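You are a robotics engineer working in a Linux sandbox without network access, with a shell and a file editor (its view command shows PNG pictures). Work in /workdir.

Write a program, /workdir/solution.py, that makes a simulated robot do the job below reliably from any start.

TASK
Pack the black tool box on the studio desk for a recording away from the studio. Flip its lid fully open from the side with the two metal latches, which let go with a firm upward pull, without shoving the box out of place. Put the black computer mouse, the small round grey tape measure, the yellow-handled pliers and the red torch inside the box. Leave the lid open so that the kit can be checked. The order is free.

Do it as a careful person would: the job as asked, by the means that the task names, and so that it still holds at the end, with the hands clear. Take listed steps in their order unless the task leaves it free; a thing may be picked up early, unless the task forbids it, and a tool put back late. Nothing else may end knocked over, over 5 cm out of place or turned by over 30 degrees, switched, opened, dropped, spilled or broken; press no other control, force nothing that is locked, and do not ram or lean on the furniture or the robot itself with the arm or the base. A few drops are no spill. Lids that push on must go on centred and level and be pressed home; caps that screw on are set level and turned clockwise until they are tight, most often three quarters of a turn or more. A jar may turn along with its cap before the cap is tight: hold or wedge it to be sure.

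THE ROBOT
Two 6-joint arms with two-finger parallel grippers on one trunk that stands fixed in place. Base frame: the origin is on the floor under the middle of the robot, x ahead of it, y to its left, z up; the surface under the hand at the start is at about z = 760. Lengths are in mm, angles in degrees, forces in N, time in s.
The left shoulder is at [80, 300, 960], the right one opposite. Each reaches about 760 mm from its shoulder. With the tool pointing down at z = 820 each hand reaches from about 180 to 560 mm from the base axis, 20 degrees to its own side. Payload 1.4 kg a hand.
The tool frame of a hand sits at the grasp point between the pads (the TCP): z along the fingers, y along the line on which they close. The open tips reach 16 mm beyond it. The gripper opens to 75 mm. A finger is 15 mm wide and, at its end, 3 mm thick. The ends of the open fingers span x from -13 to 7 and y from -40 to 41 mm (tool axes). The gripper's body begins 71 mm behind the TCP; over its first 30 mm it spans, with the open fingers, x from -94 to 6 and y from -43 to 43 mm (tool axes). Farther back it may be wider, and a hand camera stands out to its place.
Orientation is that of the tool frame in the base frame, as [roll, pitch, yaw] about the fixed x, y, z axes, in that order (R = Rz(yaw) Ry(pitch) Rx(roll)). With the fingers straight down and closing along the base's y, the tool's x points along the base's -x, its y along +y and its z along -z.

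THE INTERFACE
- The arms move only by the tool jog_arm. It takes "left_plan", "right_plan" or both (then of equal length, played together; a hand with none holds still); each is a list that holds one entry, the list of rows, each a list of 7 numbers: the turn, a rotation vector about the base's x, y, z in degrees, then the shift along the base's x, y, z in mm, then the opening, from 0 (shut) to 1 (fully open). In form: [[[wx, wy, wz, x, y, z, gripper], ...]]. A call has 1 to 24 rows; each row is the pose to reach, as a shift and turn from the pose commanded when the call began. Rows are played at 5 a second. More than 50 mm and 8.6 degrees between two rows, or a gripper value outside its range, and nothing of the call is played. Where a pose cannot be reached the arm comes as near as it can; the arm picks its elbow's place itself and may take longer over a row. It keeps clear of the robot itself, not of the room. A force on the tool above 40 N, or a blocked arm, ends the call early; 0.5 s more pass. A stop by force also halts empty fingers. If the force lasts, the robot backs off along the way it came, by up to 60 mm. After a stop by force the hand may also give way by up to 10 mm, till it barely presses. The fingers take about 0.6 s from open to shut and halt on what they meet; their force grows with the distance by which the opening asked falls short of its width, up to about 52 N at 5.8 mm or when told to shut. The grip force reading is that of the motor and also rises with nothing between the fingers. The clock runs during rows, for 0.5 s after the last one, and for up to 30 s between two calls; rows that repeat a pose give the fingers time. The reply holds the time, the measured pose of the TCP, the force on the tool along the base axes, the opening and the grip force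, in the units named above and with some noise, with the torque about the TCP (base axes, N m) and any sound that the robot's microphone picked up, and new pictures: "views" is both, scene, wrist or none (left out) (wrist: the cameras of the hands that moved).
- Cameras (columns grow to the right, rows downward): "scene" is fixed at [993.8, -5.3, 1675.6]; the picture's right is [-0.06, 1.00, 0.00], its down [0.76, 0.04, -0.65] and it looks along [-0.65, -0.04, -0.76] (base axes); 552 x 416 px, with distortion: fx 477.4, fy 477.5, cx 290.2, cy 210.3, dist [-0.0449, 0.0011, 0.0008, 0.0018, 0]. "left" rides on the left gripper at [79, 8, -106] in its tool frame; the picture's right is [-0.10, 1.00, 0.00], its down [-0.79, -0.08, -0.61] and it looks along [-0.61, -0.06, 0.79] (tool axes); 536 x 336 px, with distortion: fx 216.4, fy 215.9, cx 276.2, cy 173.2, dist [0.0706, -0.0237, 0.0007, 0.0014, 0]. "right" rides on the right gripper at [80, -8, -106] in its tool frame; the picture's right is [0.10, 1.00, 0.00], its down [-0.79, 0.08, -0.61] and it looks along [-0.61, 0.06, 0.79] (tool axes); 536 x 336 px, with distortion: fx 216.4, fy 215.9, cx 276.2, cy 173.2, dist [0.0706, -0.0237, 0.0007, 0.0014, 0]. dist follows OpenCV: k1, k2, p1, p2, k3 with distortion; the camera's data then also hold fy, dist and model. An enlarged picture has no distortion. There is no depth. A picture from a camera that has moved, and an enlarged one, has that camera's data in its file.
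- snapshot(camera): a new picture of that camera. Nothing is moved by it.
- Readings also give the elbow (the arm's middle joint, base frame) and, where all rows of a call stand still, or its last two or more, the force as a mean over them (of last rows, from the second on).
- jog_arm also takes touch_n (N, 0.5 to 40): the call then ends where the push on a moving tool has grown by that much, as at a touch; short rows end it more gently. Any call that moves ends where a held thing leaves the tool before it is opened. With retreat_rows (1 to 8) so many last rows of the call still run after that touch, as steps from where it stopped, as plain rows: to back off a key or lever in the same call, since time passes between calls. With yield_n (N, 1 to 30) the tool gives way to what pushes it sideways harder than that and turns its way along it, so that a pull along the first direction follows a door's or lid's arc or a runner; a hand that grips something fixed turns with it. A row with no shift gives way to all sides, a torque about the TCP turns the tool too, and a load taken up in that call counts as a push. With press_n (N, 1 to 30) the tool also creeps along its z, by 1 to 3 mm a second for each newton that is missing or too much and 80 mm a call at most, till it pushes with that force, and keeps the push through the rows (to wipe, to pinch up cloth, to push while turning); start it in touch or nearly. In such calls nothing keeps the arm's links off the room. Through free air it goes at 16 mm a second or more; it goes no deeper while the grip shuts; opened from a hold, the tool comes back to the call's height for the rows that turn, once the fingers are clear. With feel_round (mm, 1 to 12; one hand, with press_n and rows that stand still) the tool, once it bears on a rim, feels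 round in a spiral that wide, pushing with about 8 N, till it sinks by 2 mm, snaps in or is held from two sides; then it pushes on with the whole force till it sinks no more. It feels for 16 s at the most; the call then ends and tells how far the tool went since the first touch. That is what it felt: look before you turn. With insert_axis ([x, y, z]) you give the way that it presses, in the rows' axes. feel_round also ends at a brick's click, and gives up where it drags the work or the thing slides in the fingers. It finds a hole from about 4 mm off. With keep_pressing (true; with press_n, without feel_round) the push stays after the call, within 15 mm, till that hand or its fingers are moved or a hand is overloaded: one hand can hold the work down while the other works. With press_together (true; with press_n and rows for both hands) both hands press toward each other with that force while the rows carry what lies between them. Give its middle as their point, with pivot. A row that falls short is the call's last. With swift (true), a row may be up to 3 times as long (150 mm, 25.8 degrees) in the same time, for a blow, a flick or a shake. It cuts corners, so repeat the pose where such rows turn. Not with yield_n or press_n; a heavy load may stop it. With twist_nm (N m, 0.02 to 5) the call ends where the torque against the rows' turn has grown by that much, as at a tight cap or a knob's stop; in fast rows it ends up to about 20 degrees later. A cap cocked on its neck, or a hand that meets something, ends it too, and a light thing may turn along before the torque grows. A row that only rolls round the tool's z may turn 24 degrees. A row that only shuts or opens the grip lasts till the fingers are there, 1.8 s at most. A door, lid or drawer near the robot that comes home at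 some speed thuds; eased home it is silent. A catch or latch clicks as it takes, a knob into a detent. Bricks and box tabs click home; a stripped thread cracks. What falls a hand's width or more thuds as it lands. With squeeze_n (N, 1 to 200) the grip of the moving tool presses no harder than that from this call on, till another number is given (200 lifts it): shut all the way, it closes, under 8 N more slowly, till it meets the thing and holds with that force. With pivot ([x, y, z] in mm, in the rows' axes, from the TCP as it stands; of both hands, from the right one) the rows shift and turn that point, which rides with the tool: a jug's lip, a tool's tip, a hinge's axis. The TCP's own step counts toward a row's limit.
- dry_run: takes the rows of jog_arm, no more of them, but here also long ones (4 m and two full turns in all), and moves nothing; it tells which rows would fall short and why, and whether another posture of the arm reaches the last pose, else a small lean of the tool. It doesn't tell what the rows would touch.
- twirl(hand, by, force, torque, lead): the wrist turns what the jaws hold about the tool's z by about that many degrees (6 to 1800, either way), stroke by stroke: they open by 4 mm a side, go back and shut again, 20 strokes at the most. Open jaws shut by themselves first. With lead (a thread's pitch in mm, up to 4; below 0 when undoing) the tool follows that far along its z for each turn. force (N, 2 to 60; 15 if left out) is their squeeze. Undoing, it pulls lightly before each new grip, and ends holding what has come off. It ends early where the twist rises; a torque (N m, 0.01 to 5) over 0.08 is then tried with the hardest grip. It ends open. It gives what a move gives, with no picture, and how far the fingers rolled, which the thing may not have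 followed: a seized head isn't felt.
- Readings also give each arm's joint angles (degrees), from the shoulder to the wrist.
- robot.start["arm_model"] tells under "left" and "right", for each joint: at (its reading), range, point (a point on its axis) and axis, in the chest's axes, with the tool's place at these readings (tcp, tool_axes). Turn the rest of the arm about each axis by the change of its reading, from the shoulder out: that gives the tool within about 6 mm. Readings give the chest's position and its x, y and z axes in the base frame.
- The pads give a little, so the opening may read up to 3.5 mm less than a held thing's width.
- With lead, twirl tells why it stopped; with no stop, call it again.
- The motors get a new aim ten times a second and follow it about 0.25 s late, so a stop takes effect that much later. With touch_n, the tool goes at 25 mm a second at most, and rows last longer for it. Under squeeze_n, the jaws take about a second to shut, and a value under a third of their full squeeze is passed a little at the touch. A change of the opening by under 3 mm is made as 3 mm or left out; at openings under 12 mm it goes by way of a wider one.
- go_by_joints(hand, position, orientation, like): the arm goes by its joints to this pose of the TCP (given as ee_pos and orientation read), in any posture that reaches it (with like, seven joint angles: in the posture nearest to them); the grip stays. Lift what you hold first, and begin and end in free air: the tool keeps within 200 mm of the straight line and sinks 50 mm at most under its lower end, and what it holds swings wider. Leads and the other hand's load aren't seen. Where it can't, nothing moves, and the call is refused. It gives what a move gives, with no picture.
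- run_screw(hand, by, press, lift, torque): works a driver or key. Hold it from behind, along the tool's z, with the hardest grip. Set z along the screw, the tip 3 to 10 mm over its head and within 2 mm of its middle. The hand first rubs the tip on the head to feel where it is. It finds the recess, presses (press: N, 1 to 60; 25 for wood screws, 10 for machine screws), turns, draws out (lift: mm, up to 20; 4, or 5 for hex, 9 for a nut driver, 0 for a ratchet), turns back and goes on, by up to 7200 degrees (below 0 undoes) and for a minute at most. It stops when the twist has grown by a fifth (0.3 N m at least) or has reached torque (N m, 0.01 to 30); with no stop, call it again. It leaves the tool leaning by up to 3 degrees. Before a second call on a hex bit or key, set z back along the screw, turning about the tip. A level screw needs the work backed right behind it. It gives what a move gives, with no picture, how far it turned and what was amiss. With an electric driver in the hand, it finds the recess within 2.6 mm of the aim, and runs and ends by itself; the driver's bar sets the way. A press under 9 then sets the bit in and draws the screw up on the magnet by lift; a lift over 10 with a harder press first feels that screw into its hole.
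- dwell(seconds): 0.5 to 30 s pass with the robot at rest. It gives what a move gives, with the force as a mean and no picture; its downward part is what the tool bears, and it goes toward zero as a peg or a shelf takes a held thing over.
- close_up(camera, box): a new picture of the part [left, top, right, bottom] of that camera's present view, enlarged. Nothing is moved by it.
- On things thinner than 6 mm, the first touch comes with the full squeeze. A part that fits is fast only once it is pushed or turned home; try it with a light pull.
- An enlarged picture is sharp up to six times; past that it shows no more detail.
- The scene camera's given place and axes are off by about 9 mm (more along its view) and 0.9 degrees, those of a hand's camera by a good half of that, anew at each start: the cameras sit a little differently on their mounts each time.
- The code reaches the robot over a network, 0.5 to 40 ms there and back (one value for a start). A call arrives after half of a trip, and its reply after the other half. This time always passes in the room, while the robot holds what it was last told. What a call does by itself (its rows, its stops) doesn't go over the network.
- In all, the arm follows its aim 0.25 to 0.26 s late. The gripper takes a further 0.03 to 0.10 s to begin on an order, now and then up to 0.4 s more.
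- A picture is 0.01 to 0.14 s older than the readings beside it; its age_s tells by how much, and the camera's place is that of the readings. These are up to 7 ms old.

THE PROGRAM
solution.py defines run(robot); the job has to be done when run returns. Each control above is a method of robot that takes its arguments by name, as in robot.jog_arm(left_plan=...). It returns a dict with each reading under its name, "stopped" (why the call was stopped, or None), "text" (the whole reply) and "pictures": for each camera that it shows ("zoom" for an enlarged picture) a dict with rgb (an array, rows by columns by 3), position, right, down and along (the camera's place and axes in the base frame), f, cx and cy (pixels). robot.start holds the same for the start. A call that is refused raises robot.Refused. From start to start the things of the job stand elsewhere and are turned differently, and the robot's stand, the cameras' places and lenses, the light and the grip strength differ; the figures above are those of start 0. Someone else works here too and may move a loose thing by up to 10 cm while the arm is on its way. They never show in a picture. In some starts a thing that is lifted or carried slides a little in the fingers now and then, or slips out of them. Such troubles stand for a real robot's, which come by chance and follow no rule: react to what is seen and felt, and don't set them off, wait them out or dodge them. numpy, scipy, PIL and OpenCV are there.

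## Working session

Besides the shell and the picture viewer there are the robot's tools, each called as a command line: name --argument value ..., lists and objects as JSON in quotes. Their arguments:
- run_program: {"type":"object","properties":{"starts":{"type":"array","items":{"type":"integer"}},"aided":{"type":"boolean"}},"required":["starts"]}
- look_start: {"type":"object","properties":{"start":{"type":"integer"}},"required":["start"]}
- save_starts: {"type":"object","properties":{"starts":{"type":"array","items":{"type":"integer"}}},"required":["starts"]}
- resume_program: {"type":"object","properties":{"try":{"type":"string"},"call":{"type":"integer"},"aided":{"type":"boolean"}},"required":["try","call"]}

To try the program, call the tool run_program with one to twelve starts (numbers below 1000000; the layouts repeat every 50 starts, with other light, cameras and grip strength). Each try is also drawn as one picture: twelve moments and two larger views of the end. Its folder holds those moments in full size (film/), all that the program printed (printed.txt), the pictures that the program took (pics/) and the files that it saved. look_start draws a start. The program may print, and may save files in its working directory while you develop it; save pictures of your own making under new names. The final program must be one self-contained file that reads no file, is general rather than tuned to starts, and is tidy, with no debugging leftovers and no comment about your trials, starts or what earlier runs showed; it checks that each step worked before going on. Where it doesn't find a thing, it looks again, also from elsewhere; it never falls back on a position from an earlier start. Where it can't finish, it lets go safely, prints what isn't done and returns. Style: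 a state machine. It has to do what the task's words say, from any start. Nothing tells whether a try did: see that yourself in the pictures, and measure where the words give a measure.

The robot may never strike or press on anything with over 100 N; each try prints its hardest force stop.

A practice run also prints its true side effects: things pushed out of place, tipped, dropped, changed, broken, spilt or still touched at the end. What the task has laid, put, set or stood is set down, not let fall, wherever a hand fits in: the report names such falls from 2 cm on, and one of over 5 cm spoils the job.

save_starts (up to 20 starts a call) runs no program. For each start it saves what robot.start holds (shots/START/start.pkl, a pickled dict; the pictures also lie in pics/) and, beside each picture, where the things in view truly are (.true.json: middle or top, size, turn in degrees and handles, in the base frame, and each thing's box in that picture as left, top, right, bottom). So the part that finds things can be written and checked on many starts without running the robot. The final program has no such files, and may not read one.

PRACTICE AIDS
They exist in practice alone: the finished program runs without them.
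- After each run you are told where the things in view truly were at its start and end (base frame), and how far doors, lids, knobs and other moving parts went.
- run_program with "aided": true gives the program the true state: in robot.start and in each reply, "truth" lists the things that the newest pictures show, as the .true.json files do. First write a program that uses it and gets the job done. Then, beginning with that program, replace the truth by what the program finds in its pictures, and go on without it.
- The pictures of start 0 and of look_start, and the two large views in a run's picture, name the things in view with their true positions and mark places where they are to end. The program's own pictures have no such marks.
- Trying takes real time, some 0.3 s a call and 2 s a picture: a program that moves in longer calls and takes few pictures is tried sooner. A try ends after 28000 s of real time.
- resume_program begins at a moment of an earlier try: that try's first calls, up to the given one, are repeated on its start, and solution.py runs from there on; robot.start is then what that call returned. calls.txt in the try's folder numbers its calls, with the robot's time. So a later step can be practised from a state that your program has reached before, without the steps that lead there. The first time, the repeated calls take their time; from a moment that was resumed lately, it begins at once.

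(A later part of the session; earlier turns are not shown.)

```bash
cd /workdir/dev; cat p6_job.py
```

```text
# ----------------------------------------------------------------- the job

SURVEY = np.array([[-25, 30, 70, 75, 40, 75], [-40, 10, 95, 65, 35, 110], [-35, -5, 110, 80, 35, 100],
                   [50, 20, 70, 80, -5, 60], [30, 30, 35, 80, 30, 100], [40, -40, 115, 65, 10, 40],
                   [-20, -40, 95, 75, 20, -75], [45, 5, 105, 45, -35, -95], [55, 10, 95, 60, -40, -110],
                   [30, 30, 65, 75, -30, -65]], float)
PARK = np.array([-30, -10, 90, 75, 0, 0], float)
FIXED = [DESK_TOP, CHEST, MAST]
UNSEEN = Solid([700, 0, DESK], [520, 900, 215])
CAMERA = np.array([80.0, 0.0, -106.0])
BOX_WEIGHT, LID_WEIGHT, MOST_FALL = 17.0, 6.0, 48.0
LID_TRIES, THING_TRIES, PATIENCE = 10, 7, 30
FAINT, HOPELESS = 0.2, -70.0


def own(side, q):
    """A posture of the right arm, mirrored for the left one."""
    return q * np.array([-SIDES[side], 1, 1, 1, -SIDES[side], -SIDES[side]])


class Job:
    """The state machine: each state is a method that returns the name of the next one."""

    def __init__(self, robot):
        self.robot = robot
        self.arms = {side: Arm(robot, side) for side in SIDES}
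        self.arms["right"].other, self.arms["left"].other = self.arms.values()
        self.things = [Thing(forms) for forms in FORMS]
        self.views, self.bystanders, self.brink, self.box, self.home, self.reach = [], [], None, None, None, None
        self.thing, self.move = None, None
        self.latched, self.tries, self.failures, self.returns = True, 0, 0, 0

    # -- helpers

    def room(self, but=None):
        """What stands still, without the box."""
        return FIXED + self.bystanders + [solid for thing in self.things if thing is not but and not thing.held
                                          for solid in thing.solids()]

    def around(self, arm):
        """Everything that an arm keeps clear of on its way."""
        return self.room() + self.box.solids() + arm.other.solids(margin=15)

    def on_desk(self, places):
        return self.brink.distance(frames(places)[0]) > 0

    def go(self, arm, q, margin=35.0):
        if not arm.travel(q, self.around(arm), margin):
            raise Failed("the %s arm met something on its way" % arm.side)

    def park(self, arm):
        self.go(arm, own(arm.side, PARK))

    # -- looking round

    def survey(self):
        """Take pictures all round, calibrate the arms by them, and find the box, the things and what stands near."""
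        high, first = FIXED + [UNSEEN], not self.views
        for arm in self.arms.values() if first else ():
            self.views.append(View(arm.side, self.robot.start))
            tcp = arm.pose[0]
            arm.straight(np.append(tcp[:2], max(tcp[2], DESK + 235)), step=30)
            arm.travel(own(arm.side, PARK), high)
        for arm in self.arms.values():
            for q in SURVEY if first else SURVEY[RANDOM.permutation(len(SURVEY))[:5]] + RANDOM.uniform(-9, 9, (5, 6)) * (1, 0, 0, 0, 1, 1):
                arm.travel(own(arm.side, q), high + arm.other.solids(), 20)
                self.views.append(arm.look())
            arm.travel(own(arm.side, PARK), high + arm.other.solids(), 20)
        matches = calibrate(self.views, {side: arm.calibration for side, arm in self.arms.items()})
        for arm in self.arms.values():
            arm.goal = arm.q
        place, score = BOX_LOOK.locate(self.views, (330, -250), (760, 350), tries=3)[0]
        note("matches", matches, "box", place, round(score, 2))  #D
        if matches < 150 or score < 0.45:
            raise Failed("the box is not clearly seen")
        both = place + np.array([[0, 0, 0], [0, 0, 180]])
        self.box = Box(both[agreement(LATCH_EDGES, "grey", 0.6, self.views, *frames(both)).argmax()])
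        self.home, self.brink = self.box.place.copy(), desk_brink(self.views)
        note("brink", self.brink.centre[0] + 500, rotvec(self.brink.axes)[2])  #D
        for thing in self.things:
            thing.place, score = thing.kind.look.locate(self.views, *REGION, self.box.solids(), allowed=self.on_desk)[0]
            thing.seen = score > thing.kind.sure + 0.12
            note(thing.kind.name, thing.place, round(score, 2), offset(self, thing))  #D
        for look, count, height, radius in ((BOTTLE_LOOK, 1, 215, 36), (CUP_LOOK, 2, 95, 45)):
            for place, score in look.locate(self.views, (300, -650), (740, 600), self.box.solids() + self.bystanders, tries=16)[:count]:
                if score > 0.33:
                    self.bystanders.append(Solid([*place[:2], DESK], (0, 0, height - 0.6 * radius), radius=radius))
                    note("bystander", height, place[:2], round(score, 2), level=2)  #D
        return "choose"

    def look_at(self, arms, points, distance, screens, earlier):
        """A picture of some points, by the arm that sees them best and from another side than `earlier` views."""
        def score(q):
            tcp, axes, _ = forward(arm.side, q)
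            eye = tcp + apply(axes, CAMERA)
            x, y, z = np.moveaxis(unit(points - eye[:, None]) @ axes, -1, 0)
            down, across, ray = abs(np.degrees(np.arctan2(-x, z)) - 17), abs(np.degrees(np.arcsin(y))), unit(middle - eye)
            value = -(2 * np.maximum(down - 11, 0) + 2 * np.maximum(across - 33, 0) + 0.3 * (down + across)).mean(1)
            value -= 0.1 * abs(np.linalg.norm(middle - eye, axis=1) - distance) + 60 * np.maximum(ray[:, 2] + 0.75, 0)
            value -= 0.04 * np.linalg.norm((q - arm.goal) * Q_WEIGHT, axis=1) + 60 * sum(s.hides(eye, middle) for s in screens)
            value -= sum(60 * np.maximum(0.5 - np.linalg.norm(ray - unit(middle - view.position), axis=1), 0) for view in earlier)
            return value + 2 * room_and_gap(arm.side, q, arm.balls, solids, 40)

        plans, middle = [], points.mean(0)
        for arm in arms:
            arm.opening, solids = OPEN, self.around(arm)
            plans.append((*search(score, Q_LOW + 12, Q_HIGH - 12, 4000, 7), arm))
        q, _, arm = max(plans, key=lambda plan: plan[1])
        self.go(arm, q)
        return arm.look()

    def find_box(self):
        """Look at the box and correct its place and its lid's angle."""
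        box, views = self.box, []
        corners = grid((-190, 190), (-95, 95), [125])
        points = np.vstack([pose_of(frame, corners)[0] for frame in (box.frame, box.frame, box.lid_frame(box.angle))])
        screens = [box.block(box.lid_frame(box.angle), (0, 0, 150), (260, 140, 30))] if box.is_open else []
        for reach, least in ((45, 0.3), (120, 0.28), (120, 0.24)):
            for arm in self.arms.values():
                views.append(self.look_at([arm], points, 450, screens, views))
            fits = [box.fit(views, reach, (0, 4)), (None, 0) if self.latched else box.fit(views, reach, (80, 108))]
            (_, rival), (state, score) = sorted(fits, key=lambda fit: fit[1])
            note("box fit", state[:3] - box.place, state[3], score, rival)  #D
            if score > max(least, rival + 0.06) and np.linalg.norm(state[:2] - box.place[:2]) < 0.8 * reach:
                unmoved = box.is_open and np.linalg.norm(state[:2] - box.place[:2]) < 15
                box.place, box.angle = (state[:3] + box.place) / 2 if unmoved else state[:3], state[3]
                self.home = self.home if self.tries else box.place.copy()
                return
        raise Failed("the box is not where it was")

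    def spot(self, thing, centre, reach, in_box):
        """Look at an area from two sides, then more closely at its likeliest spot; True if the thing is there."""
        def allowed(places):
            return (self.box.contains(places) == in_box) & self.on_desk(places)

        level, aim, views = DESK + in_box * Box.FLOOR, centre, []
        screens = self.box.solids() + self.bystanders
        for _ in range(4):
            points = np.append(aim, level + 20) + grid((-1, 1), (-1, 1), [0]) * (reach / 2 if len(views) < 2 else 30)
            views.append(self.look_at(self.arms.values(), points, 280, self.box.solids(), views))
            if len(views) > 1:
                found = [(place, score - thing.doubt(place), kind) for kind in thing.forms
                         for place, score in kind.look.locate(views, centre - reach, centre + reach, screens, level, 20, allowed)]
                place, score, kind = max(found, key=lambda find: find[1] - find[2].sure)
                note("  spot", len(views), in_box, kind.name, place - thing.place, score, truth(self, thing, place))  #D
                if score > kind.sure + 0.08 * (len(views) == 2):
                    thing.kind, thing.place, thing.packed, thing.seen = kind, place, in_box, True
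                    return True
                if score < FAINT:
                    break
                aim = place[:2]
        return False

    def find(self):
        """Look for a thing round its last place, then in the box and all over the desk."""
        thing = self.thing
        areas = [(thing.place[:2], 150, False)]
        if self.box.is_open:
            areas.insert(1 - self.box.contains(thing.place), (self.box.place[:2], 200, True))
        wide = grid((310, 580), (-400, -60, 280))
        areas += [(centre, 180, False) for centre in sorted(wide, key=lambda centre: np.linalg.norm(centre - thing.place[:2]))]
        if not any(self.spot(thing, *area) for area in areas):
            thing.tries += 3
            print("The %s is not to be seen." % thing.kind.name)
        return "choose"

    # -- the lid

    def come_to_bar(self, lift):
        arm = self.arms[lift.side]
        arm.opening = 50.0
        self.go(arm, lift.posture(0, 30))
        arm.settle()
        return arm

    def take_bar(self, arm, lift, press=2):
        """Grip the carry bar deep between the pads, and note how the hand then lies in the box's frame."""
        arm.weight, arm.opening, arm.squeeze = 0.0, 50.0, 200
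        arm.straight(*lift.poses(1), step=6)
        for arm.weight, arm.opening, arm.squeeze, rows in ((-2, 28.0, 200, 3), (-press, 0.0, 2, 5), (-press, 0.0, 200, 3)):
            arm.play([arm.goal] * rows)
        self.check_bar(arm)
        origin, axes = self.box.frame
        self.box.place[:2] += (arm.miss @ axes[:, 1]) * axes[:2, 1]
        lift.held = (arm.pose[0] - self.box.frame[0]) @ axes, axes.T @ arm.pose[1]
        note("bar", arm.side, arm.width, "miss", arm.miss @ self.box.frame[1], level=2)  #D

    def check_bar(self, arm):
        if not 14 < arm.width < 30:
            raise Failed("the carry bar is not in the hand")

    def leave_bar(self, arm, lift, angle):
        arm.grip(50)
        arm.weight, arm.trim = 0.0, np.zeros(6)
        arm.straight(*lift.poses(angle, 30))

    def move_bar(self, arm, lift, height):
        """Bring the bar over the box's own place, with the box hanging by `height` or sliding on the desk.

        False if it comes up too easily for the whole box to hang from it.
        """
        tcp, axes = pose_of(Box(self.home).frame, *lift.held)
        arm.weight, arm.trim = BOX_WEIGHT * (height > 0), np.zeros(6)
        aim = inverse(arm.side, tcp + (height or 2) * UP, axes, nearest=True)
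        arm.follow(joint_line(arm.q, aim), 8)
        for _ in range(8):
            miss = arm.miss * (1, 1, height > 0)
            note("  move_bar", height, arm.miss @ self.box.frame[1], arm.width, level=3)  #D
            self.check_bar(arm)
            if miss[2] > 12:
                return False
            if np.linalg.norm(miss) < (4 if height else 7):
                break
            arm.trim = np.clip(arm.trim + swung(arm.side, aim, -0.7 * miss) - aim, -8, 8)
            arm.play([aim] * 2)
        self.box.place = self.home + np.append((arm.pose[0] - tcp)[:2], rotvec(arm.pose[1] @ axes.T)[2])
        return True

    def lower_bar(self, arm, lift):
        """Let the bar down in a grip that it can turn in, never drawing the lid shut, and tell from the hand where the box stands."""
        self.check_bar(arm)
        arm.weight, arm.trim, arm.squeeze = LID_WEIGHT, np.zeros(6), 10 if lift.angle_at(arm.pose[0]) > 8 else 18
        arm.play([arm.q] * 2)
        back = self.box.frame[1][:, 1]
        self.box.place[:2] += max((arm.pose[0] - lift.holding(lift.angle_at(arm.pose[0]))[0]) @ back, 0) * back[:2]
        arm.weight = 0.0
        arm.follow(joint_line(arm.q, inverse(arm.side, *lift.holding(0), nearest=True)), 8)
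        arm.play([arm.goal] * 3)
        self.check_bar(arm)
        self.box.place[:2] += arm.miss[:2]

    def set_back(self, arm, lift):
        """Where the box has shifted, draw it back to its own place by the bar; by a free lid only from far off."""
        if np.linalg.norm((self.box.place - self.home) * (1, 1, 2)) > (12 if self.latched else 28):
            arm.squeeze = 200 if self.latched else 18
            arm.play([arm.q] * 2)
            self.move_bar(arm, lift, 0)
            arm.trim = np.zeros(6)
            arm.play([arm.q] * 2)

    def lid_comes(self, arm, lift):
        """In a light grip, lead the lid along its arc with a pull too weak for the whole box; True if it follows."""
        arm.squeeze, arm.trim, angles = 18, np.zeros(6), [0.0]
        for arm.weight in (7, 8.5, 9.5, 9.5):
            lead = angles[-1] + 4.5
            arm.play([lift.rolled(*lift.holding(lead), 0, -1.5 * lead)] * 5)
            self.check_bar(arm)
            angles.append(lift.angle_at(arm.pose[0]))
            note("  pull", arm.weight, "angle", round(angles[-1], 1), arm.width, level=2)  #D
            if angles[-1] > min(angles[1] + 5.5, 14):
                return True
        return False

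    def plan_unlatch(self):
        plans, plane = [], self.box.frame[1][:, 1:]
        for (side, arm), style in itertools.product(self.arms.items(), (Flick, Knock)):
            lift = max((Lift(self.box, side, angle, self.room(), style.LEAN, BOX_WEIGHT * (style.HANG > 0)) for angle in (18, 8)),
                       key=lambda lift: min(lift.value, 5) + 0.4 * lift.angle)
            if lift.value > -15:
                holder = [solid for tug in ((0, 0), style.TUG) for solid in arm.solids(swung(side, lift.posture(0), plane @ tug), 12)]
                plans.append((lift, style(self.box, arm.other.side, self.room() + holder)))
        if not plans:
            raise Failed("the carry bar is out of reach")
        return max(plans, key=lambda plan: min(plan[0].value, 0) + plan[0].value + plan[1].value)

    def jolt(self, arm, lift, blow, level):
        """Both hands' brisk rows; they end with the box on the desk and the striking hand clear."""
        def tugged(back, up, roll):
            return arm.order(swung(arm.side, lift.rolled(tcp, axes, roll, 0), self.box.frame[1] @ (0, back, up)))

        helper, (tugs, strokes) = arm.other, blow.LEVELS[level]
        if blow.HANG and not self.move_bar(arm, lift, blow.HANG):
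            return
        height = blow.HANG and arm.pose[0][2] - DESK - lift.held[0][2]
        helper.follow(joint_line(helper.goal, blow.posture(blow.START, height=height)), 10)
< truncated lines 278-300 >
...ed = not self.lid_comes(arm, lift)
            self.lower_bar(arm, lift)
            watch(self, "tested", self.latched, self.box.place - self.home, level=2)  #D
            self.set_back(arm, lift)
            if not self.latched or self.tries > LID_TRIES:
                break
            self.take_bar(arm, lift, 7)
            if self.tries:
                self.jolt(arm, lift, blow, int(self.tries % 3 != 1))
            else:
                self.move_bar(arm, lift, 10)
                watch(self, "pulled", arm.miss @ self.box.frame[1], level=2)  #D
            self.tries += 1
            self.lower_bar(arm, lift)
            if arm.adrift:
                raise Failed("the hands were stopped short")
        self.leave_bar(arm, lift, 0)
        watch(self, "set back", self.box.place - self.home, "latched", self.latched)  #D
        self.find_box()
        return "choose"

    def plan_lid(self):
        room = self.room()
        plans = [(Lift(self.box, side, 103, room + arm.other.solids(own(arm.other.side, PARK))), None) for side, arm in self.arms.items()]
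        for angle in (20, 14, 9):
            if max(lift.value for lift, _ in plans) > 6:
                break
            for side, arm in self.arms.items():
                lift = Lift(self.box, side, angle, room)
                if lift.value > -10:
                    holder = arm.solids(lift.posture(0)) + arm.solids(lift.posture(angle))
                    push = Push(self.box, arm.other.side, angle, room, holder)
                    lift.value = min(lift.value, push.value + 6)
                    plans.append((lift, push))
        return max(plans, key=lambda plan: plan[0].value)

    def swing_lid(self, arm, lift, start, end):
        angles = np.linspace(start, end, int((end - start) / 3.5) + 2)[1:]
        jog({arm: [arm.order(lift.posture(angle), self.box.lid_load(angle)) for angle in angles]})

    def open_lid(self):
        """Raise the lid by its bar; where that hand cannot take it all the way, the other one pushes it over."""
        lift, push = self.plan_lid()
        note("lift", lift.side, lift.angle, lift.choice, round(lift.value), push and (push.choice, round(push.value)))  #D
        helper = self.arms[lift.side].other
        self.park(helper)
        if push:
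            self.park(helper.other)
            helper.opening = 0.0
            self.go(helper, push.posture(push.first, 70))
            helper.settle()
        arm = self.come_to_bar(lift)
        self.take_bar(arm, lift)
        self.latched = not self.lid_comes(arm, lift)
        if self.latched:
            self.lower_bar(arm, lift)
            raise Failed("the lid does not come up")
        self.swing_lid(arm, lift, min(lift.angle, 9), lift.angle)
        self.check_bar(arm)
        watch(self, "lifted", arm.width, arm.miss @ self.box.frame[1])  #D
        if push:
            helper.straight(*push.poses(push.first), step=10)
            helper.weight = LID_WEIGHT / 3
            helper.play(push.posture(np.linspace(push.first, push.wedge, 4)))
            watch(self, "under", helper.miss @ self.box.frame[1])  #D
        self.leave_bar(arm, lift, lift.angle)
        self.box.angle = lift.angle if push else Box.WIDE_OPEN
        self.park(arm)
        watch(self, "left")  #D
        if push:
            helper.play(push.posture(np.arange(push.wedge, push.LAST, 2.5)))
            watch(self, "pushed", helper.miss @ self.box.frame[1])  #D
            helper.weight = 0.0
            helper.straight(helper.pose[0] - 25 * self.box.frame[1][:, 1])
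            helper.opening = OPEN
            self.box.angle = Box.WIDE_OPEN
            self.park(helper)
        self.find_box()
        watch(self, "end")  #D
        if not self.box.is_open:
            raise Failed("the lid did not stay open")
        return "choose"

    # -- the things

    def plan_move(self, thing):
        """The next move for a thing: into the box, or first to a spot from which that goes better.

        Also its worth, and by how much that falls short of the worth of the thing's best way into the box.
        """
        opened, room = Box(self.box.place, Box.WIDE_OPEN), self.room(thing)
        self.reach = self.reach or {side: Reach(opened, side, FIXED + self.bystanders) for side in SIDES}
        packed = [solid for other in self.things if other.packed and other is not thing for solid in other.solids()]

        def packings(anywhere):
            return [Packing(thing, side, room, opened, self.reach[side], packed, anywhere) for side in SIDES]

        plans = [(packing.value, packing) for packing in packings(False)]
        best = direct = max(value for value, _ in plans)
        for packing, side in itertools.product(packings(True) if direct < 8 else (), SIDES):
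            best = max(best, packing.value)
            if packing.value > direct + 8:
                staging = Staging(thing, side, room + opened.solids(), self.brink, packing)
                plans.append((packing.value + min(staging.value - 10, 0) - 8, staging))
                if not self.box.is_open and staging.value < 10:
                    staging = Staging(thing, side, room + self.box.solids(), self.brink, packing, early=True)
                    plans.append((packing.value + min(staging.value - 10, 0) - 11, staging))
        value, move = max(plans, key=lambda plan: plan[0])
        return move, value, best - value

    def choose(self):
        """Pick the next step. A thing that is better taken while the lid is shut is moved aside first."""
        left = [thing for thing in self.things if not thing.packed and thing.tries < THING_TRIES]
        if not self.box.is_open:
            left = [thing for thing in left if not thing.waits]
            if not left:
                return "finish" if self.latched and self.tries > LID_TRIES else "unlatch" if self.latched else "open_lid"
        if not left:
            return "finish"
        thing = self.thing = min(left, key=lambda thing: thing.tries)
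        if not thing.seen:
            return "find"
        self.move, value, loss = self.plan_move(thing)
        note(thing.kind.name, type(self.move).__name__, self.move.side, self.move.choice, value, "loss", loss, "fall", self.move.choice is not None and self.move.target(self.move.choice)[2], level=2 - self.box.is_open - self.move.early)  #D
        if not self.box.is_open and not self.move.early:
            thing.waits = True
        elif value > -8 or value > HOPELESS and loss < 16 + 12 * thing.tries:
            return "pick"
        else:
            thing.tries, thing.seen = thing.tries + 1, self.move.choice is not None
        return "choose"

    def lies_there(self, arm, thing, trust):
        """Look at a thing from right above it; True, with its place corrected, if it still lies there."""
        look, views = thing.kind.look, [arm.look()]
        place, score = look.adjust(views, thing.place)
        other, rival = look.locate(views, place[:2] - 110, place[:2] + 110, self.box.solids(), DESK, 12, self.on_desk)[0]
        note("  hover", place - thing.place, score, "rival", other - place, rival, truth(self, thing, place))  #D
        doubt = 0.02 * thing.tries + 1.5 * thing.doubt(place)
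        if score + doubt < thing.kind.sure - 0.1 or score + doubt < rival - 0.08 and np.linalg.norm(other[:2] - place[:2]) > 8:
            return False
        thing.place = thing.place + np.interp(score - thing.kind.sure, (-0.08, 0.08), (0, trust)) * (place - thing.place)
        return True

    def pick(self):
        """Come down over the thing in two steps, each time making sure that it still lies there, and take it."""
        move, thing = self.move, self.thing
        kind, arm, hover = move.kind, self.arms[move.side], move.choice[4]
        self.park(arm.other)
        arm.opening = OPEN
        self.go(arm, inverse(arm.side, *backed(*move.hold(), hover), nearest=True))
        arm.settle(3)
        thing.seen, thing.tries = False, thing.tries + 1
        there = self.lies_there(arm, thing, 1.0)
        if there:
            arm.straight(*backed(*move.hold(), move.CLOSE), step=15)
            arm.settle()
            there = self.lies_there(arm, thing, 0.5)
        if not there or joint_room(inverse(arm.side, *move.hold())) < -3:
            thing.missed += [] if there else [thing.place]
            arm.straight(*backed(*move.hold(), hover), step=15)
            return "find"
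        arm.grip(kind.opening)
        done = arm.straight(*move.hold(), step=8)
        arm.weight = -kind.press
        done = done and arm.play([arm.goal] * 2)
        note("  down", arm.miss @ arm.pose[1], "dz", arm.miss[2], arm.goal[2])  #D
        if not done or np.linalg.norm(arm.miss) > 12:
            raise Failed("the fingers met something over the " + kind.name)
        arm.opening, arm.squeeze = 0.0, kind.squeeze
        arm.play([arm.goal] * 7)
        note("  grip", arm.width, arm.miss @ arm.pose[1])  #D
        if not kind.fits(arm.width):
            thing.missed.append(thing.place)
            raise Failed("the %s is not in the hand" % kind.name)
        arm.weight, arm.load = kind.weight, np.c_[move.load(move.choice), kind.balls[:, 3]]
        thing.held, self.returns = True, 0
        if not self.carry(arm, backed(*move.hold(), hover), 10, 15, 12):
            raise Failed("the %s does not come up" % kind.name)
        note("  up", arm.width, truth(self, thing), level=2)  #D
        return "put"

    def carry(self, arm, pose, step, slack=12.0, tolerance=2.5):
        """A straight move with the thing in the hand; False if something holds it up by more than `slack`."""
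        done = arm.straight(*pose, step=step)
        if done and arm.miss[2] < 7:
            arm.settle(tolerance)
        if not self.thing.kind.fits(arm.width):
            raise Failed("the %s has slipped" % self.thing.kind.name)
        note("  carry", arm.miss, level=2 - (arm.miss[2] > slack))  #D
        return done and arm.miss[2] < slack and np.linalg.norm(arm.miss) < slack + 15

    def let_go(self, arm):
        """Open the fingers a little, and note where that leaves the thing."""
        thing = self.thing
        origin, axes = pose_of(arm.pose, *relative(self.move.grip(self.move.choice)))
        thing.place, thing.held = np.append(origin[:2], np.degrees(np.arctan2(axes[1, 0], axes[0, 0]))), False
        arm.weight, arm.load, arm.opening = 0.0, np.zeros((0, 4)), min(arm.width + 13, OPEN)
        arm.play([arm.goal] * 4)

    def set_down(self, arm, way, slack=45.0):
        """Carry the thing to the last pose of a way, go down it to within `slack` of the first, let go and come back."""
        self.go(arm, inverse(arm.side, *way[-1], nearest=True))
        note("  over", arm.width, truth(self, self.thing))  #D
        if all(self.carry(arm, pose, 12) for pose in way[:1:-1]) and self.carry(arm, way[1], 12, max(slack - 15, 12)):
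            if self.carry(arm, backed(*way[0], 0, -3), 6, slack, np.inf):
                note("  set", arm.width, arm.miss, truth(self, self.thing))  #D
                self.let_go(arm)
            arm.straight(*way[1], step=8)
        arm.straight(*way[-1], step=15)
        note("  left", truth(self, self.thing, self.thing.place))  #D
        if self.thing.held:
            raise Failed("the %s met something" % self.thing.kind.name)

    def put(self):
        """Set the thing down in the box, or on its spot on the desk."""
        move, thing = self.move, self.thing
        tcp, axes, fall = move.target(move.choice)
        slack = np.clip(MOST_FALL + 5 * thing.tries - fall, 10, 45)
        self.set_down(self.arms[move.side], [backed(tcp, axes, *step) for step in move.WAY_OUT], slack)
        thing.tries, thing.packed, thing.waits = thing.tries - 1, isinstance(move, Packing), True
        return "check"

    def check(self):
        """See that the thing lies where it was put. What was let go deep in the box is there unless it shows outside."""
        thing = self.thing
        if not self.spot(thing, thing.place[:2], 70, thing.packed) and thing.packed:
            self.spot(thing, self.box.place[:2], 200, True) or self.spot(thing, self.box.place[:2], 330, False)
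        return "choose"

    # -- failures and the end

    def lower(self, arm):
        """With no way left to a better spot, lower what the hand holds till it stands, and let go."""
        for _ in range(30):
            if not arm.straight(forward(arm.side, arm.goal)[0] - 15 * UP) or arm.miss[2] > 12:
                break
        self.let_go(arm)

    def empty(self, arm):
        """Take a held thing back to where it lay, and draw the fingers off whatever they touch."""
        if len(arm.load):
            arm.play([arm.goal] * 3)
            if not self.thing.kind.fits(arm.width):
                note("  slipped at", arm.pose[0], arm.width, truth(self, self.thing, self.thing.place))  #D
                self.let_go(arm)
            elif self.returns == 3:
                self.lower(arm)
            else:
                self.returns += 1
                self.set_down(arm, [backed(*self.move.hold(), back) for back in (0, 22, self.move.choice[4])])
        if arm.opening < OPEN:
            arm.weight, arm.trim, arm.opening = 0.0, np.zeros(6), min(arm.width + 13, OPEN)
            arm.play([arm.q] * 3)
            arm.straight(*backed(*arm.pose, 35))
            arm.opening = OPEN

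    def recover(self):
        """After a failed step: empty the hands, and see how the box stands."""
        for arm in self.arms.values():
            self.empty(arm)
        if self.failures > PATIENCE:
            return "finish"
        if not self.box:
            return "survey"
        self.find_box()
        return "choose"

    def finish(self):
        """Take a last look at the lid, and get the hands clear."""
        if self.box and self.failures <= PATIENCE:
            was_open = self.box.is_open
            self.find_box()
            if was_open and not self.box.is_open:
                raise Failed("the lid has fallen")
        for arm in self.arms.values() if self.box else ():
            self.park(arm)
        return "done"

    def report(self):
        undone = ["the %s is not in the box" % thing.kind.name for thing in self.things if not thing.packed]
        undone += [] if self.box and self.box.is_open else ["the lid is not open"]
        print("Not done: %s." % "; ".join(undone) if undone else "The kit is in the box and the lid is open.")


def run(robot):
    job, state = Job(robot), "survey"
    job, state = resumed(job, state)  #D
    while state != "done" and job.failures < PATIENCE + 4:
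        checkpoint(job, state)  #D
        try:
            state = getattr(job, state)()
        except (Failed, robot.Refused) as problem:
            print("%s: %s" % (state, problem))
            job.failures, state = job.failures + 1, "recover"
            if job.failures > DEV_PATIENCE: break  #D
    checkpoint(job, state)  #D
    job.report()
```

```bash
cd /workdir/dev; cat p0_head.py p3_arm.py; cat p5_things.py
```

```text
"""Open the tool box and pack the mouse, the tape measure, the pliers and the torch into it.

The hand cameras calibrate the arms and find everything by its edges. `Job` is the state machine:
survey, unlatch, open_lid, then pick, put and check for each thing, and finish; `choose` selects
the next step, `find` looks for a thing that is not where it was, and `recover` follows a failure.
Lengths are in mm, angles in degrees and forces in N, all in the robot's base frame.
"""



# -------------------------------------------------------------------- arms

class Failed(Exception):
    """A step did not work; the state machine decides what follows."""


def jog(orders, **options):
    """Play equally long lists of poses on one or both arms; False after a stop or a row that fell short."""
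    arms = list(orders)
    rows, last = [], [arm.aim for arm in arms]
    for poses in zip(*orders.values()):
        steps = [(new[0] - old[0], rotvec(new[1] @ old[1].T)) for new, old in zip(poses, last)]
        size = max(max(np.linalg.norm(shift) / 49, np.linalg.norm(swing) / 8.45) for shift, swing in steps)
        shares = [3 / max(size, 3)] if options.get("swift") else np.linspace(0, 1, int(size) + 2)[1:]
        rows += [[(old[0] + shift * t, rotmat(swing * t) @ old[1]) for old, (shift, swing) in zip(last, steps)] for t in shares]
        last = rows[-1]
    if len(arms) == 1 and arms[0].squeeze:
        options["squeeze_n"] = arms[0].squeeze
    for i in range(0, len(rows), 24):
        parts = dict(zip(arms, zip(*rows[i:i + 24])))
        plans = {arm.side + "_plan": [np.round([[*rotvec(axes @ arm.aim[1].T), *(tcp - arm.aim[0]), arm.opening / OPEN]
                                                for tcp, axes in part], 4).tolist()] for arm, part in parts.items()}
        reply = arms[0].robot.jog_arm(**plans, **options)
        short = [int(row) for row in re.findall(r"out of reach.*?row (\d+)", reply["text"])]
        for arm in (arms[0], arms[0].other):
            arm.reply = reply
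            if reply["stopped"]:
                arm.anchor()
                arm.adrift = True
            elif arm in parts:
                arm.aim, arm.goal = parts[arm][min(short, default=0) - 1], arm.q if short else arm.goal
        if reply["stopped"] or short:
            return False
    return True


class Arm:
    """One arm, moved in true joint angles: the readings plus the calibration."""

    FRICTION = np.array([0.17, 0.1, 0.3, 0.25, 0.32, 0.3])
    STIFFNESS = np.array([90.0, 90.0, 90.0, 12.0, 12.0, 12.0])
    WRIST_LEAD = 7.5

    def __init__(self, robot, side):
        self.robot, self.side, self.other = robot, side, None
        self.reply = robot.start
        self.calibration = Calibration()
        self.aim = reading_pose(self.reply, side)
        self.goal = self.q
        self.heading, self.trim, self.adrift = np.zeros(6), np.zeros(6), False
        self.opening, self.squeeze = OPEN, None
        self.load, self.weight = np.zeros((0, 4)), 0.0

    @property
    def q(self):
        return inverse(self.side, *reading_pose(self.reply, self.side), nearest=True) + self.calibration.values[:6]

    @property
    def pose(self):
        return forward(self.side, self.q)[:2]

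    @property
    def miss(self):
        return self.pose[0] - forward(self.side, self.goal)[0]

    @property
    def width(self):
        return self.reply[self.side + "_gripper_width"]

    @property
    def balls(self):
        return np.vstack([hand_balls(max(self.opening, self.width)), self.load])

    def anchor(self):
        """Take the readings for the commanded pose."""
        self.aim, self.goal, self.trim = reading_pose(self.reply, self.side), self.q, np.zeros(6)

    def lag(self, q):
        """Degrees by which friction holds each joint back; the shoulder's grows with the arm's reach."""
        reach = np.linalg.norm((forward(self.side, q)[2][4] - arm_base(self.side))[:2])
        return (self.FRICTION + np.eye(6)[1] * reach / 900) * self.heading

    def give(self, q, force, torque=(0, 0, 0)):
        """Degrees by which the order must lead each joint for the TCP to exert a force and a torque."""
        tcp, axes, _ = forward(self.side, q + np.vstack([np.zeros(6), np.degrees(0.001) * np.eye(6)]))
        effort = (tcp[1:] - tcp[0]) @ force + 1000 * np.radians(rotvec(axes[1:] @ axes[0].T)) @ torque
        lead = np.degrees(effort / self.STIFFNESS)
        return lead * self.WRIST_LEAD / max(*abs(lead[3:]), self.WRIST_LEAD)

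    def order(self, q, *effort):
        """The pose to ask for to get to a posture, ahead of friction and load."""
        self.heading = np.clip(self.heading + (q - self.goal) / 0.15, -1, 1)
        self.goal = q
        lead = self.trim + self.lag(q) + self.give(q, *(effort or [self.weight * UP]))
        return forward(self.side, np.clip(q + lead - self.calibration.values[:6], Q_LOW, Q_HIGH))[:2]

    def play(self, postures, **options):
        return jog({self: [self.order(q) for q in postures]}, **options)

    def follow(self, line, step, **options):
        """Move along a dense line of postures, by about `step` mm a row."""
        tcp = forward(self.side, line)[0]
        length = np.maximum(np.linalg.norm(np.diff(tcp, axis=0), axis=1), 5.2 * np.linalg.norm(np.diff(line, axis=0), axis=1))
        run = np.r_[0, np.cumsum(length / np.broadcast_to(step, len(line))[1:] + 1e-9)]
        stops = np.linspace(0, run[-1], int(run[-1]) + 2)[1:]
        return self.play(np.stack([np.interp(stops, run, column) for column in line.T], 1), **options)

    def straight(self, tcp, axes=None, step=10.0, **options):
        start, start_axes, _ = forward(self.side, self.goal)
        t = np.linspace(0, 1, 25)[:, None]
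        swing = np.zeros(3) if axes is None else rotvec(axes @ start_axes.T)
        line = inverse(self.side, start + (tcp - start) * t, rotmat(swing * t) @ start_axes, nearest=True)
        return self.follow(np.clip(line, Q_LOW - 1, Q_HIGH + 1), step, **options)

    def settle(self, tolerance=1.5):
        """In free air, work off what sag and friction leave between the goal and the readings."""
        for _ in range(4):
            if np.linalg.norm(self.miss) < tolerance:
                break
            error = self.goal - self.q
            heading = np.where(abs(error) > 0.12, np.sign(error), self.heading)
            self.trim = np.clip(self.trim + np.where(heading * self.heading > 0, 0.8, 0.4) * error, -5, 5)
            self.heading = heading
            self.play([self.goal])

    def grip(self, opening, squeeze=None):
        self.opening, self.squeeze = float(np.clip(opening, 0, OPEN)), squeeze or self.squeeze
        jog({self: [self.aim] * 3})

    def look(self):
        view = View(self.side, {**self.reply, "pictures": self.robot.snapshot(camera=self.side)["pictures"]})
        view.position, view.axes = self.calibration.camera(view, self.calibration.values)
        return view

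    def solids(self, q=None, margin=0.0):
        """The arm as an obstacle to the other one."""
        hand = np.vstack([[(-5, 0, -5, 34), (-25, 0, -40, 52), (-44, 0, -95, 62), (65, 0, -113, 42)], self.load])
        centres, radii = arm_balls(self.side, self.q if q is None else q, hand)
        return [Balls(centres, radii + margin)]

    def route(self, goal, solids, margin=35.0):
        """A line of postures round the solids, closer to them only near a tight start or goal."""
        start, balls = self.goal, self.balls
        ends = np.array([start, goal])
        tight = clearance(self.side, ends, balls, solids) - 2

        def is_free(q):
            away = np.linalg.norm((q[:, None] - ends) * Q_WEIGHT, axis=-1)
            needed = np.minimum(wanted, (tight + 0.03 * wanted * np.maximum(away - 2, 0)).min(1))
            return (clearance(self.side, q, balls, solids) > needed) & (joint_room(q) > min(0, joint_room(ends).min() - 1))

        for wanted in (margin, margin / 2, margin / 5):
            path = find_path(start, goal, is_free)
            if path:
                return np.vstack([joint_line(a, b, 0.5) for a, b in zip(path, path[1:])])
        raise Failed("no free path for the %s arm" % self.side)

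    def travel(self, goal, solids, margin=35.0):
        """Go round the solids to a posture. After a stop the commanded pose is known only roughly, till the arm hangs free again."""
        tcp, axes = reading_pose(self.reply, self.side)
        if self.adrift and max(np.linalg.norm(tcp - self.aim[0]), 4 * np.linalg.norm(rotvec(axes @ self.aim[1].T))) > 15 + 8 * self.weight:
            note("  anchor", self.side, tcp - self.aim[0], rotvec(axes @ self.aim[1].T))  #D
            self.anchor()
        line = self.route(goal, solids, margin)
        self.trim = np.zeros(6)
        done = self.follow(line, np.clip(clearance(self.side, line, self.balls, solids) * 0.8, 8, 40))
        if done and self.adrift and not self.weight:
            note("  adrift", self.side, self.miss)  #D
            self.aim, self.adrift = forward(self.side, self.q + self.lag(goal) - self.calibration.values[:6])[:2], False
            return self.play([goal])
        return done


# -------------------------------------------------------------- the things

class Kind:
    """A kind of thing: its look, the score that shows it is there, its bulk and how it is gripped.

    The grip is `width` wide, at `height`, within `along` of the middle; it may lean sideways by `lean` and be askew by `skew`.
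    The fingers shut with `squeeze` newtons while their tips bear on the desk with `press`.
    """

    def __init__(self, name, look, sure, balls, width, height, along, lean, skew, weight, squeeze, press):
        self.name, self.look, self.sure, self.balls = name, look, sure, np.array(balls, float)
        self.width, self.height, self.along, self.lean, self.skew = width, height, along, lean, skew
        self.weight, self.squeeze, self.press, self.opening = weight, squeeze, press, min(width + 20 + 0.5 * skew, OPEN)

    def fits(self, width):
        return abs(width - self.width) < min(12, self.width / 2)


def pliers(spread):
    """Pliers with the handles `spread` degrees apart: nearly shut they are taken by both handles, else by one."""
    joint, by_one = np.array([44.0, 0, 0]), spread > 6
    frame = relative((np.array([-10, 17.9, 0]), about(2, -6.4))) if by_one else (np.zeros(3), about(2, -spread / 2))
    shape, balls = [], []
    for side, axes in ((1, np.eye(3)), (-1, about(2, spread))):
        half = pose_of(frame, joint - axes @ joint, axes)
        shape.append(placed(handle_shape(side), *half))
        balls.append(pose_of(half, [(x, 20 * side, 8) for x in (-78, -50, -22, 6)] + [(46 + 11 * side, 0, 8), (80, 0, 8)])[0])
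    return Kind("pliers", Look(np.vstack(shape), "yellow", period=360), 0.5, np.c_[np.vstack(balls), np.full(12, 8)],
                14 if by_one else 50, 8, (-62, 8), 10, 22, 2.0, 45, 3.0)


TORCH = Kind("torch", Look(torch_shape(), "red"), 0.42,
             [(x, 0, 15 + (x + 70) / 30, 15) for x in (-68, -45, -22, 0, 22)] + [(45, 0, 22, 22), (64, 0, 22, 22)],
             31, 17, (-52, 14), 30, 18, 1.7, 45, 1.0)
MOUSE = Kind("mouse", Look(mouse_shape(), clear=(78, 54)), 0.38,
             [(x, y, 19, 19) for x in (-37, -12, 12, 37) for y in (-12, 12)], 63, 17, (-20, 16), 20, 8, 1.0, 28, 1.5)
TAPE = Kind("tape measure", Look(tape_shape(), clear=(58, 40)), 0.34,
            [(x, y, z, 6) for x in (-29, 29) for y in (-10, 10) for z in (6, 61)] + [(x, 0, z, 16) for x in (-17, 17) for z in (17, 50)],
            32, 46, (-4, 4), 12, 35, 1.5, 40, 0.0)
FLAT_TAPE = Kind("tape measure", Look(round_shape([(29, 33.5), (33, 28)], [(3, 29, 33.5)]), clear=(56, 56), step=(7, 7, 180)), 0.44,
                 [(x, y, 17, 17) for x in (-12, 12) for y in (-12, 12)], 66, 16, (-1, 1), 5, 90, 1.5, 40, 1.5)
FORMS = [[pliers(spread) for spread in np.linspace(0, 26, 7)], [TORCH], [MOUSE], [TAPE, FLAT_TAPE]]
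KINDS = [forms[0] for forms in FORMS]; PLIERS = KINDS[0]  #D
REGION = (170, -560), (720, 440)


class Thing:
    """A thing of the kit, in which of its forms it lies, and where it is thought to be."""

    def __init__(self, forms):
        self.kind, self.forms, self.place, self.tries, self.missed = forms[0], forms, None, 0, []
        self.seen = self.waits = self.held = self.packed = False

    @property
    def frame(self):
        return np.append(self.place[:2], DESK + self.packed * Box.FLOOR), about(2, self.place[2])

    def doubt(self, place):
        """What a place loses in score for each time that the thing was sought there in vain."""
        return 0.05 * sum(np.linalg.norm(place[:2] - missed[:2]) < 15 for missed in self.missed)

    def solids(self):
        return [Balls(pose_of(self.frame, self.kind.balls[:, :3])[0], self.kind.balls[:, 3] + 1)]


def backed(tcp, axes, back, up=0.0):
    """A pose drawn back along the fingers and raised."""
    return tcp - axes[..., 2] * np.asarray(back)[..., None] + up * UP, axes


def comfort(count, checks):
    """A score for the least of several margins; a check is made only on rows that the earlier ones left some hope."""
    margin = np.full(count, 18.0)
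    for check in checks:
        rows = np.flatnonzero(margin > -15)
        if len(rows):
            margin[rows] = np.minimum(margin[rows], check(rows))
        margin[margin <= -15] -= 5
    return np.interp(margin, (-400, -12, 0, 2, 5, 12, 18), (-500, -110, -45, -15, 3, 16, 20))


def hand_margin(side, tcp, axes, opening, solids):
    """The arm's room in mm at poses; the fingertips may come closer to things than the rest, and touch the desk."""
    hand = hand_balls(opening)
    tips = tcp[:, None] + hand[:12, :3] @ np.swapaxes(axes, 1, 2)
    free = gap(tips, hand[:12, 3], [solid for solid in solids if solid is not DESK_TOP])
    return np.minimum(room_and_gap(side, inverse(side, tcp, axes), hand[12:], solids), np.minimum(free + 5, 3 * free))


class Reach:
    """Poses (x, y, z in the box; yaw, tilt, lean) in which a hand gets deep into the open box."""

    LOW, HIGH = (-170, -75, 0, -190, -45, -50), (170, 75, 125, 190, 72, 50)

    def __init__(self, box, side, solids):
        def score(x):
            tcp, axes = self.pose(box, x)
            margin = hand_margin(side, tcp, axes, 55, solids + box.solids())
            return 2 * np.minimum(margin, 12) - 0.6 * np.maximum(x[:, 2], 20) - 0.1 * abs(x[:, 5])

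        points = RANDOM.uniform(self.LOW, self.HIGH, (120000, 6))
        points = points[joint_room(inverse(side, *self.pose(box, points))) > -1][:6000]
        points = np.vstack([points, self.LOW])
        points = points[peaks(points, score(points), 35, 120)]
        points, values = polish(score, points, (20, 12, 14, 10, 9, 9), 8, 24, self.LOW, self.HIGH)
        self.points = points[values > values.max() - 22]

    @staticmethod
    def pose(box, x):
        return pose_of(box.frame, x[..., :3])[0], tool_axes(*x[..., 3:].T)


class Move:
    """A way for one hand to take a thing and to set it down elsewhere.

    Its first choices are the grip: which way round and how far askew, tilt, lean, place along the thing, and the height to look from.
    """

    CLOSE, WAY_OUT = 30.0, ((0, 0), (22, 0), (22, 45))

    def __init__(self, thing, side, solids):
        self.thing, self.kind, self.side, self.solids = thing, thing.kind, side, solids
        self.low = (-1, -50, -self.kind.lean, self.kind.along[0], 35)
        self.high = (1, 62, self.kind.lean, self.kind.along[1], 90)
        self.choice, self.value, self.anywhere, self.early = None, -np.inf, False, False

    def grip(self, choices):
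        """TCP and tool axes in the thing's frame."""
        flip, tilt, lean, along = choices.T[:4]
        axes = tool_axes(180 * (flip > 0), tilt, lean)
        point = np.multiply.outer(along, (1, 0, 0)) + self.kind.height * UP
        return backed(point, axes, straddle(point, axes, self.kind.width + 8, 1.5))

    def grasp(self, frame, choices):
        """Where the fingers shut on the thing in a frame; if they are askew, that turns it into line."""
        (tcp, axes), point = self.grip(choices), np.multiply.outer(choices[..., 3], (1, 0, 0))
        askew = about(2, self.kind.skew * (2 * abs(choices[..., 0]) - 1))
        return pose_of(frame, point + apply(askew, tcp - point), askew @ axes)

    def hold(self):
        return self.grasp(self.thing.frame, self.choice)

    def load(self, choices):
        """Centres of the held thing's balls in the tool frame."""
        tcp, axes = self.grip(choices)
        return (self.kind.balls[:, :3] - tcp[..., None, :]) @ axes

    def strain(self, choices):
        flip, tilt, lean, along, hover = choices.T[:5]
        awkward = abs(2 * abs(flip) - 1) + (lean / self.kind.lean) ** 2 + (along / self.kind.along[0]) ** 2
        return 6 * awkward + ((tilt - 5) / 22) ** 2 + (90 - hover) / 20

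    def pick_checks(self, frame, choices, solids):
        def check(rows, limit):
            back = np.minimum(choices[rows, 4], limit)
            return hand_margin(self.side, *backed(tcp[rows], axes[rows], back), OPEN if limit else self.kind.opening, solids)

        tcp, axes = self.grasp(frame, choices)
        return [functools.partial(check, limit=limit) for limit in (0, np.inf, self.CLOSE)]

    def place_checks(self, tcp, axes, load):
        def check(rows, back, up):
            at, turned = backed(tcp[rows], axes[rows], back, up)
            centres = at[:, None] + load[rows] @ np.swapaxes(turned, 1, 2)
            return np.minimum(hand_margin(self.side, at, turned, self.kind.width + 12, self.solids),
                              gap(centres, self.kind.balls[:, 3], hard) + 3)

        hard = [solid for solid in self.solids if isinstance(solid, Solid) and solid is not DESK_TOP]
        return [functools.partial(check, back=back, up=up) for back, up in self.WAY_OUT]

    def picks(self, choices):
        return [] if self.anywhere else self.pick_checks(self.thing.frame, choices, self.solids)

    def seek(self, targets, low, high, spread):
        """Search all choices, starting from the given targets and from the grips that are within reach."""
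        low, high = np.array(self.low + low, float), np.array(self.high + high, float)
        grips = RANDOM.uniform(self.low, self.high, (1500, 5))
        values = comfort(len(grips), self.picks(grips)) - self.strain(grips) / 2
        if values.max() > -90:
            grips = grips[values > values.max() - 16 + min(values.max(), 0) / 2]
            points = np.clip(np.c_[grips[RANDOM.choice(len(grips), len(targets))], targets], low, high)
            spread = np.r_[0.2, 10, 0.3 * self.kind.lean, 6, 12, spread]
            points = points[peaks(points / spread, self.score(points), 3, 16)]
            points = polish(self.score, points, spread, 7, 36, low, high)[0]
            self.choice, self.value = climb(self.score, points, 0.5 * spread, 8, 4, 200, low, high)


class Packing(Move):
    """Into the open box; its further choices are the hand's pose there."""

    WAY_OUT = ((0, 0), (22, 0), (22, 50), (22, 110))

    def __init__(self, thing, side, solids, box, reach, packed, anywhere=False):
        super().__init__(thing, side, solids + box.solids())
        self.box, self.packed, self.anywhere = box, packed, anywhere
        spread = np.array([14, 10, 8, 7, 7, 6])
        targets = reach.points[RANDOM.choice(len(reach.points), 4000)]
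        targets = targets + RANDOM.normal(size=targets.shape) * spread * RANDOM.uniform(0, 1.5, (len(targets), 1))
        self.seek(targets, Reach.LOW, Reach.HIGH, spread)

    def target(self, choices):
        """The hand's pose, raised till the thing clears the box's floor and what lies there, and the thing's fall."""
        (tcp, axes), radii = Reach.pose(self.box, choices[..., 5:]), self.kind.balls[:, 3]
        centres = tcp[..., None, :] + self.load(choices) @ np.swapaxes(axes, -1, -2)
        floor = DESK + self.box.FLOOR
        rise = np.maximum((floor + radii - centres[..., 2]).max(-1), straddle(tcp, axes, self.kind.width + 8, floor) * -axes[..., 2, 2])
        for other in self.packed:
            offsets = other.centres - centres[..., None, :]
            overlap = (radii[:, None] + other.radii) ** 2 - (offsets[..., :2] ** 2).sum(-1)
            rise = np.maximum(rise, np.where(overlap > 0, offsets[..., 2] + np.sqrt(abs(overlap)), 0).max((-1, -2)))
        return tcp + rise[..., None] * UP, axes, centres[..., 2].mean(-1) + rise - floor - self.kind.balls[:, 2].mean()

    def score(self, choices):
        tcp, axes, fall = self.target(choices)
        load, (origin, turned) = self.load(choices), self.box.frame
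        inside = abs((tcp[:, None] + load @ np.swapaxes(axes, 1, 2) - origin) @ turned)[..., :2]
        checks = [lambda rows: (self.box.INSIDE - inside - self.kind.balls[:, 3:]).min((1, 2)) + 9]
        checks += self.place_checks(tcp, axes, load) + self.picks(choices)
        if self.kind is TAPE:
            fall = fall + np.interp(abs(choices[:, 10] - choices[:, 2]), (10, 25), (0, 17))
        cost = np.interp(fall, (0, 15, 34, 44, 200), (0, 6, 17, 32, 400))
        depth = 0.012 * abs(tcp[:, 1] - arm_base(self.side)[1])
        return comfort(len(choices), checks) - self.strain(choices) - cost + depth


class Staging(Move):
    """To a spot on the desk from which a packing move can take it; its further choices are that place."""

    def __init__(self, thing, side, solids, brink, packing, early=False):
        super().__init__(thing, side, solids)
        self.brink, self.packing, self.early = brink, packing, early
        low, high = (200, -420, -190), (600, 300, 190)
        self.seek(RANDOM.uniform(low, high, (9000, 3)), low, high, (20, 20, 12))

    def spot(self, choices):
        return np.concatenate([choices[..., 5:7], DESK + 0 * choices[..., 7:]], -1), about(2, choices[..., 7])

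    def target(self, choices):
        return (*pose_of(self.spot(choices), *self.grip(choices)), 0.0)

    def score(self, choices):
        (origin, turned), packing = self.spot(choices), self.packing
        centres = origin[:, None] + self.kind.balls[:, :3] @ np.swapaxes(turned, 1, 2)
        others = [solid for solid in packing.solids + self.solids if solid is not DESK_TOP]
        checks = [lambda rows: gap(centres, self.kind.balls[:, 3], others) - 8,
                  lambda rows: np.minimum(gap(centres[rows], -20, [self.brink]), self.brink.distance(origin[rows]) - 28)]
        checks += packing.pick_checks((origin, turned), np.tile(packing.choice, (len(choices), 1)), packing.solids)
        checks += self.place_checks(*self.target(choices)[:2], self.load(choices))
        checks += self.picks(choices)
        return comfort(len(choices), checks) - self.strain(choices) - 0.008 * np.linalg.norm(choices[:, 5:7] - self.thing.place[:2], axis=1)
```

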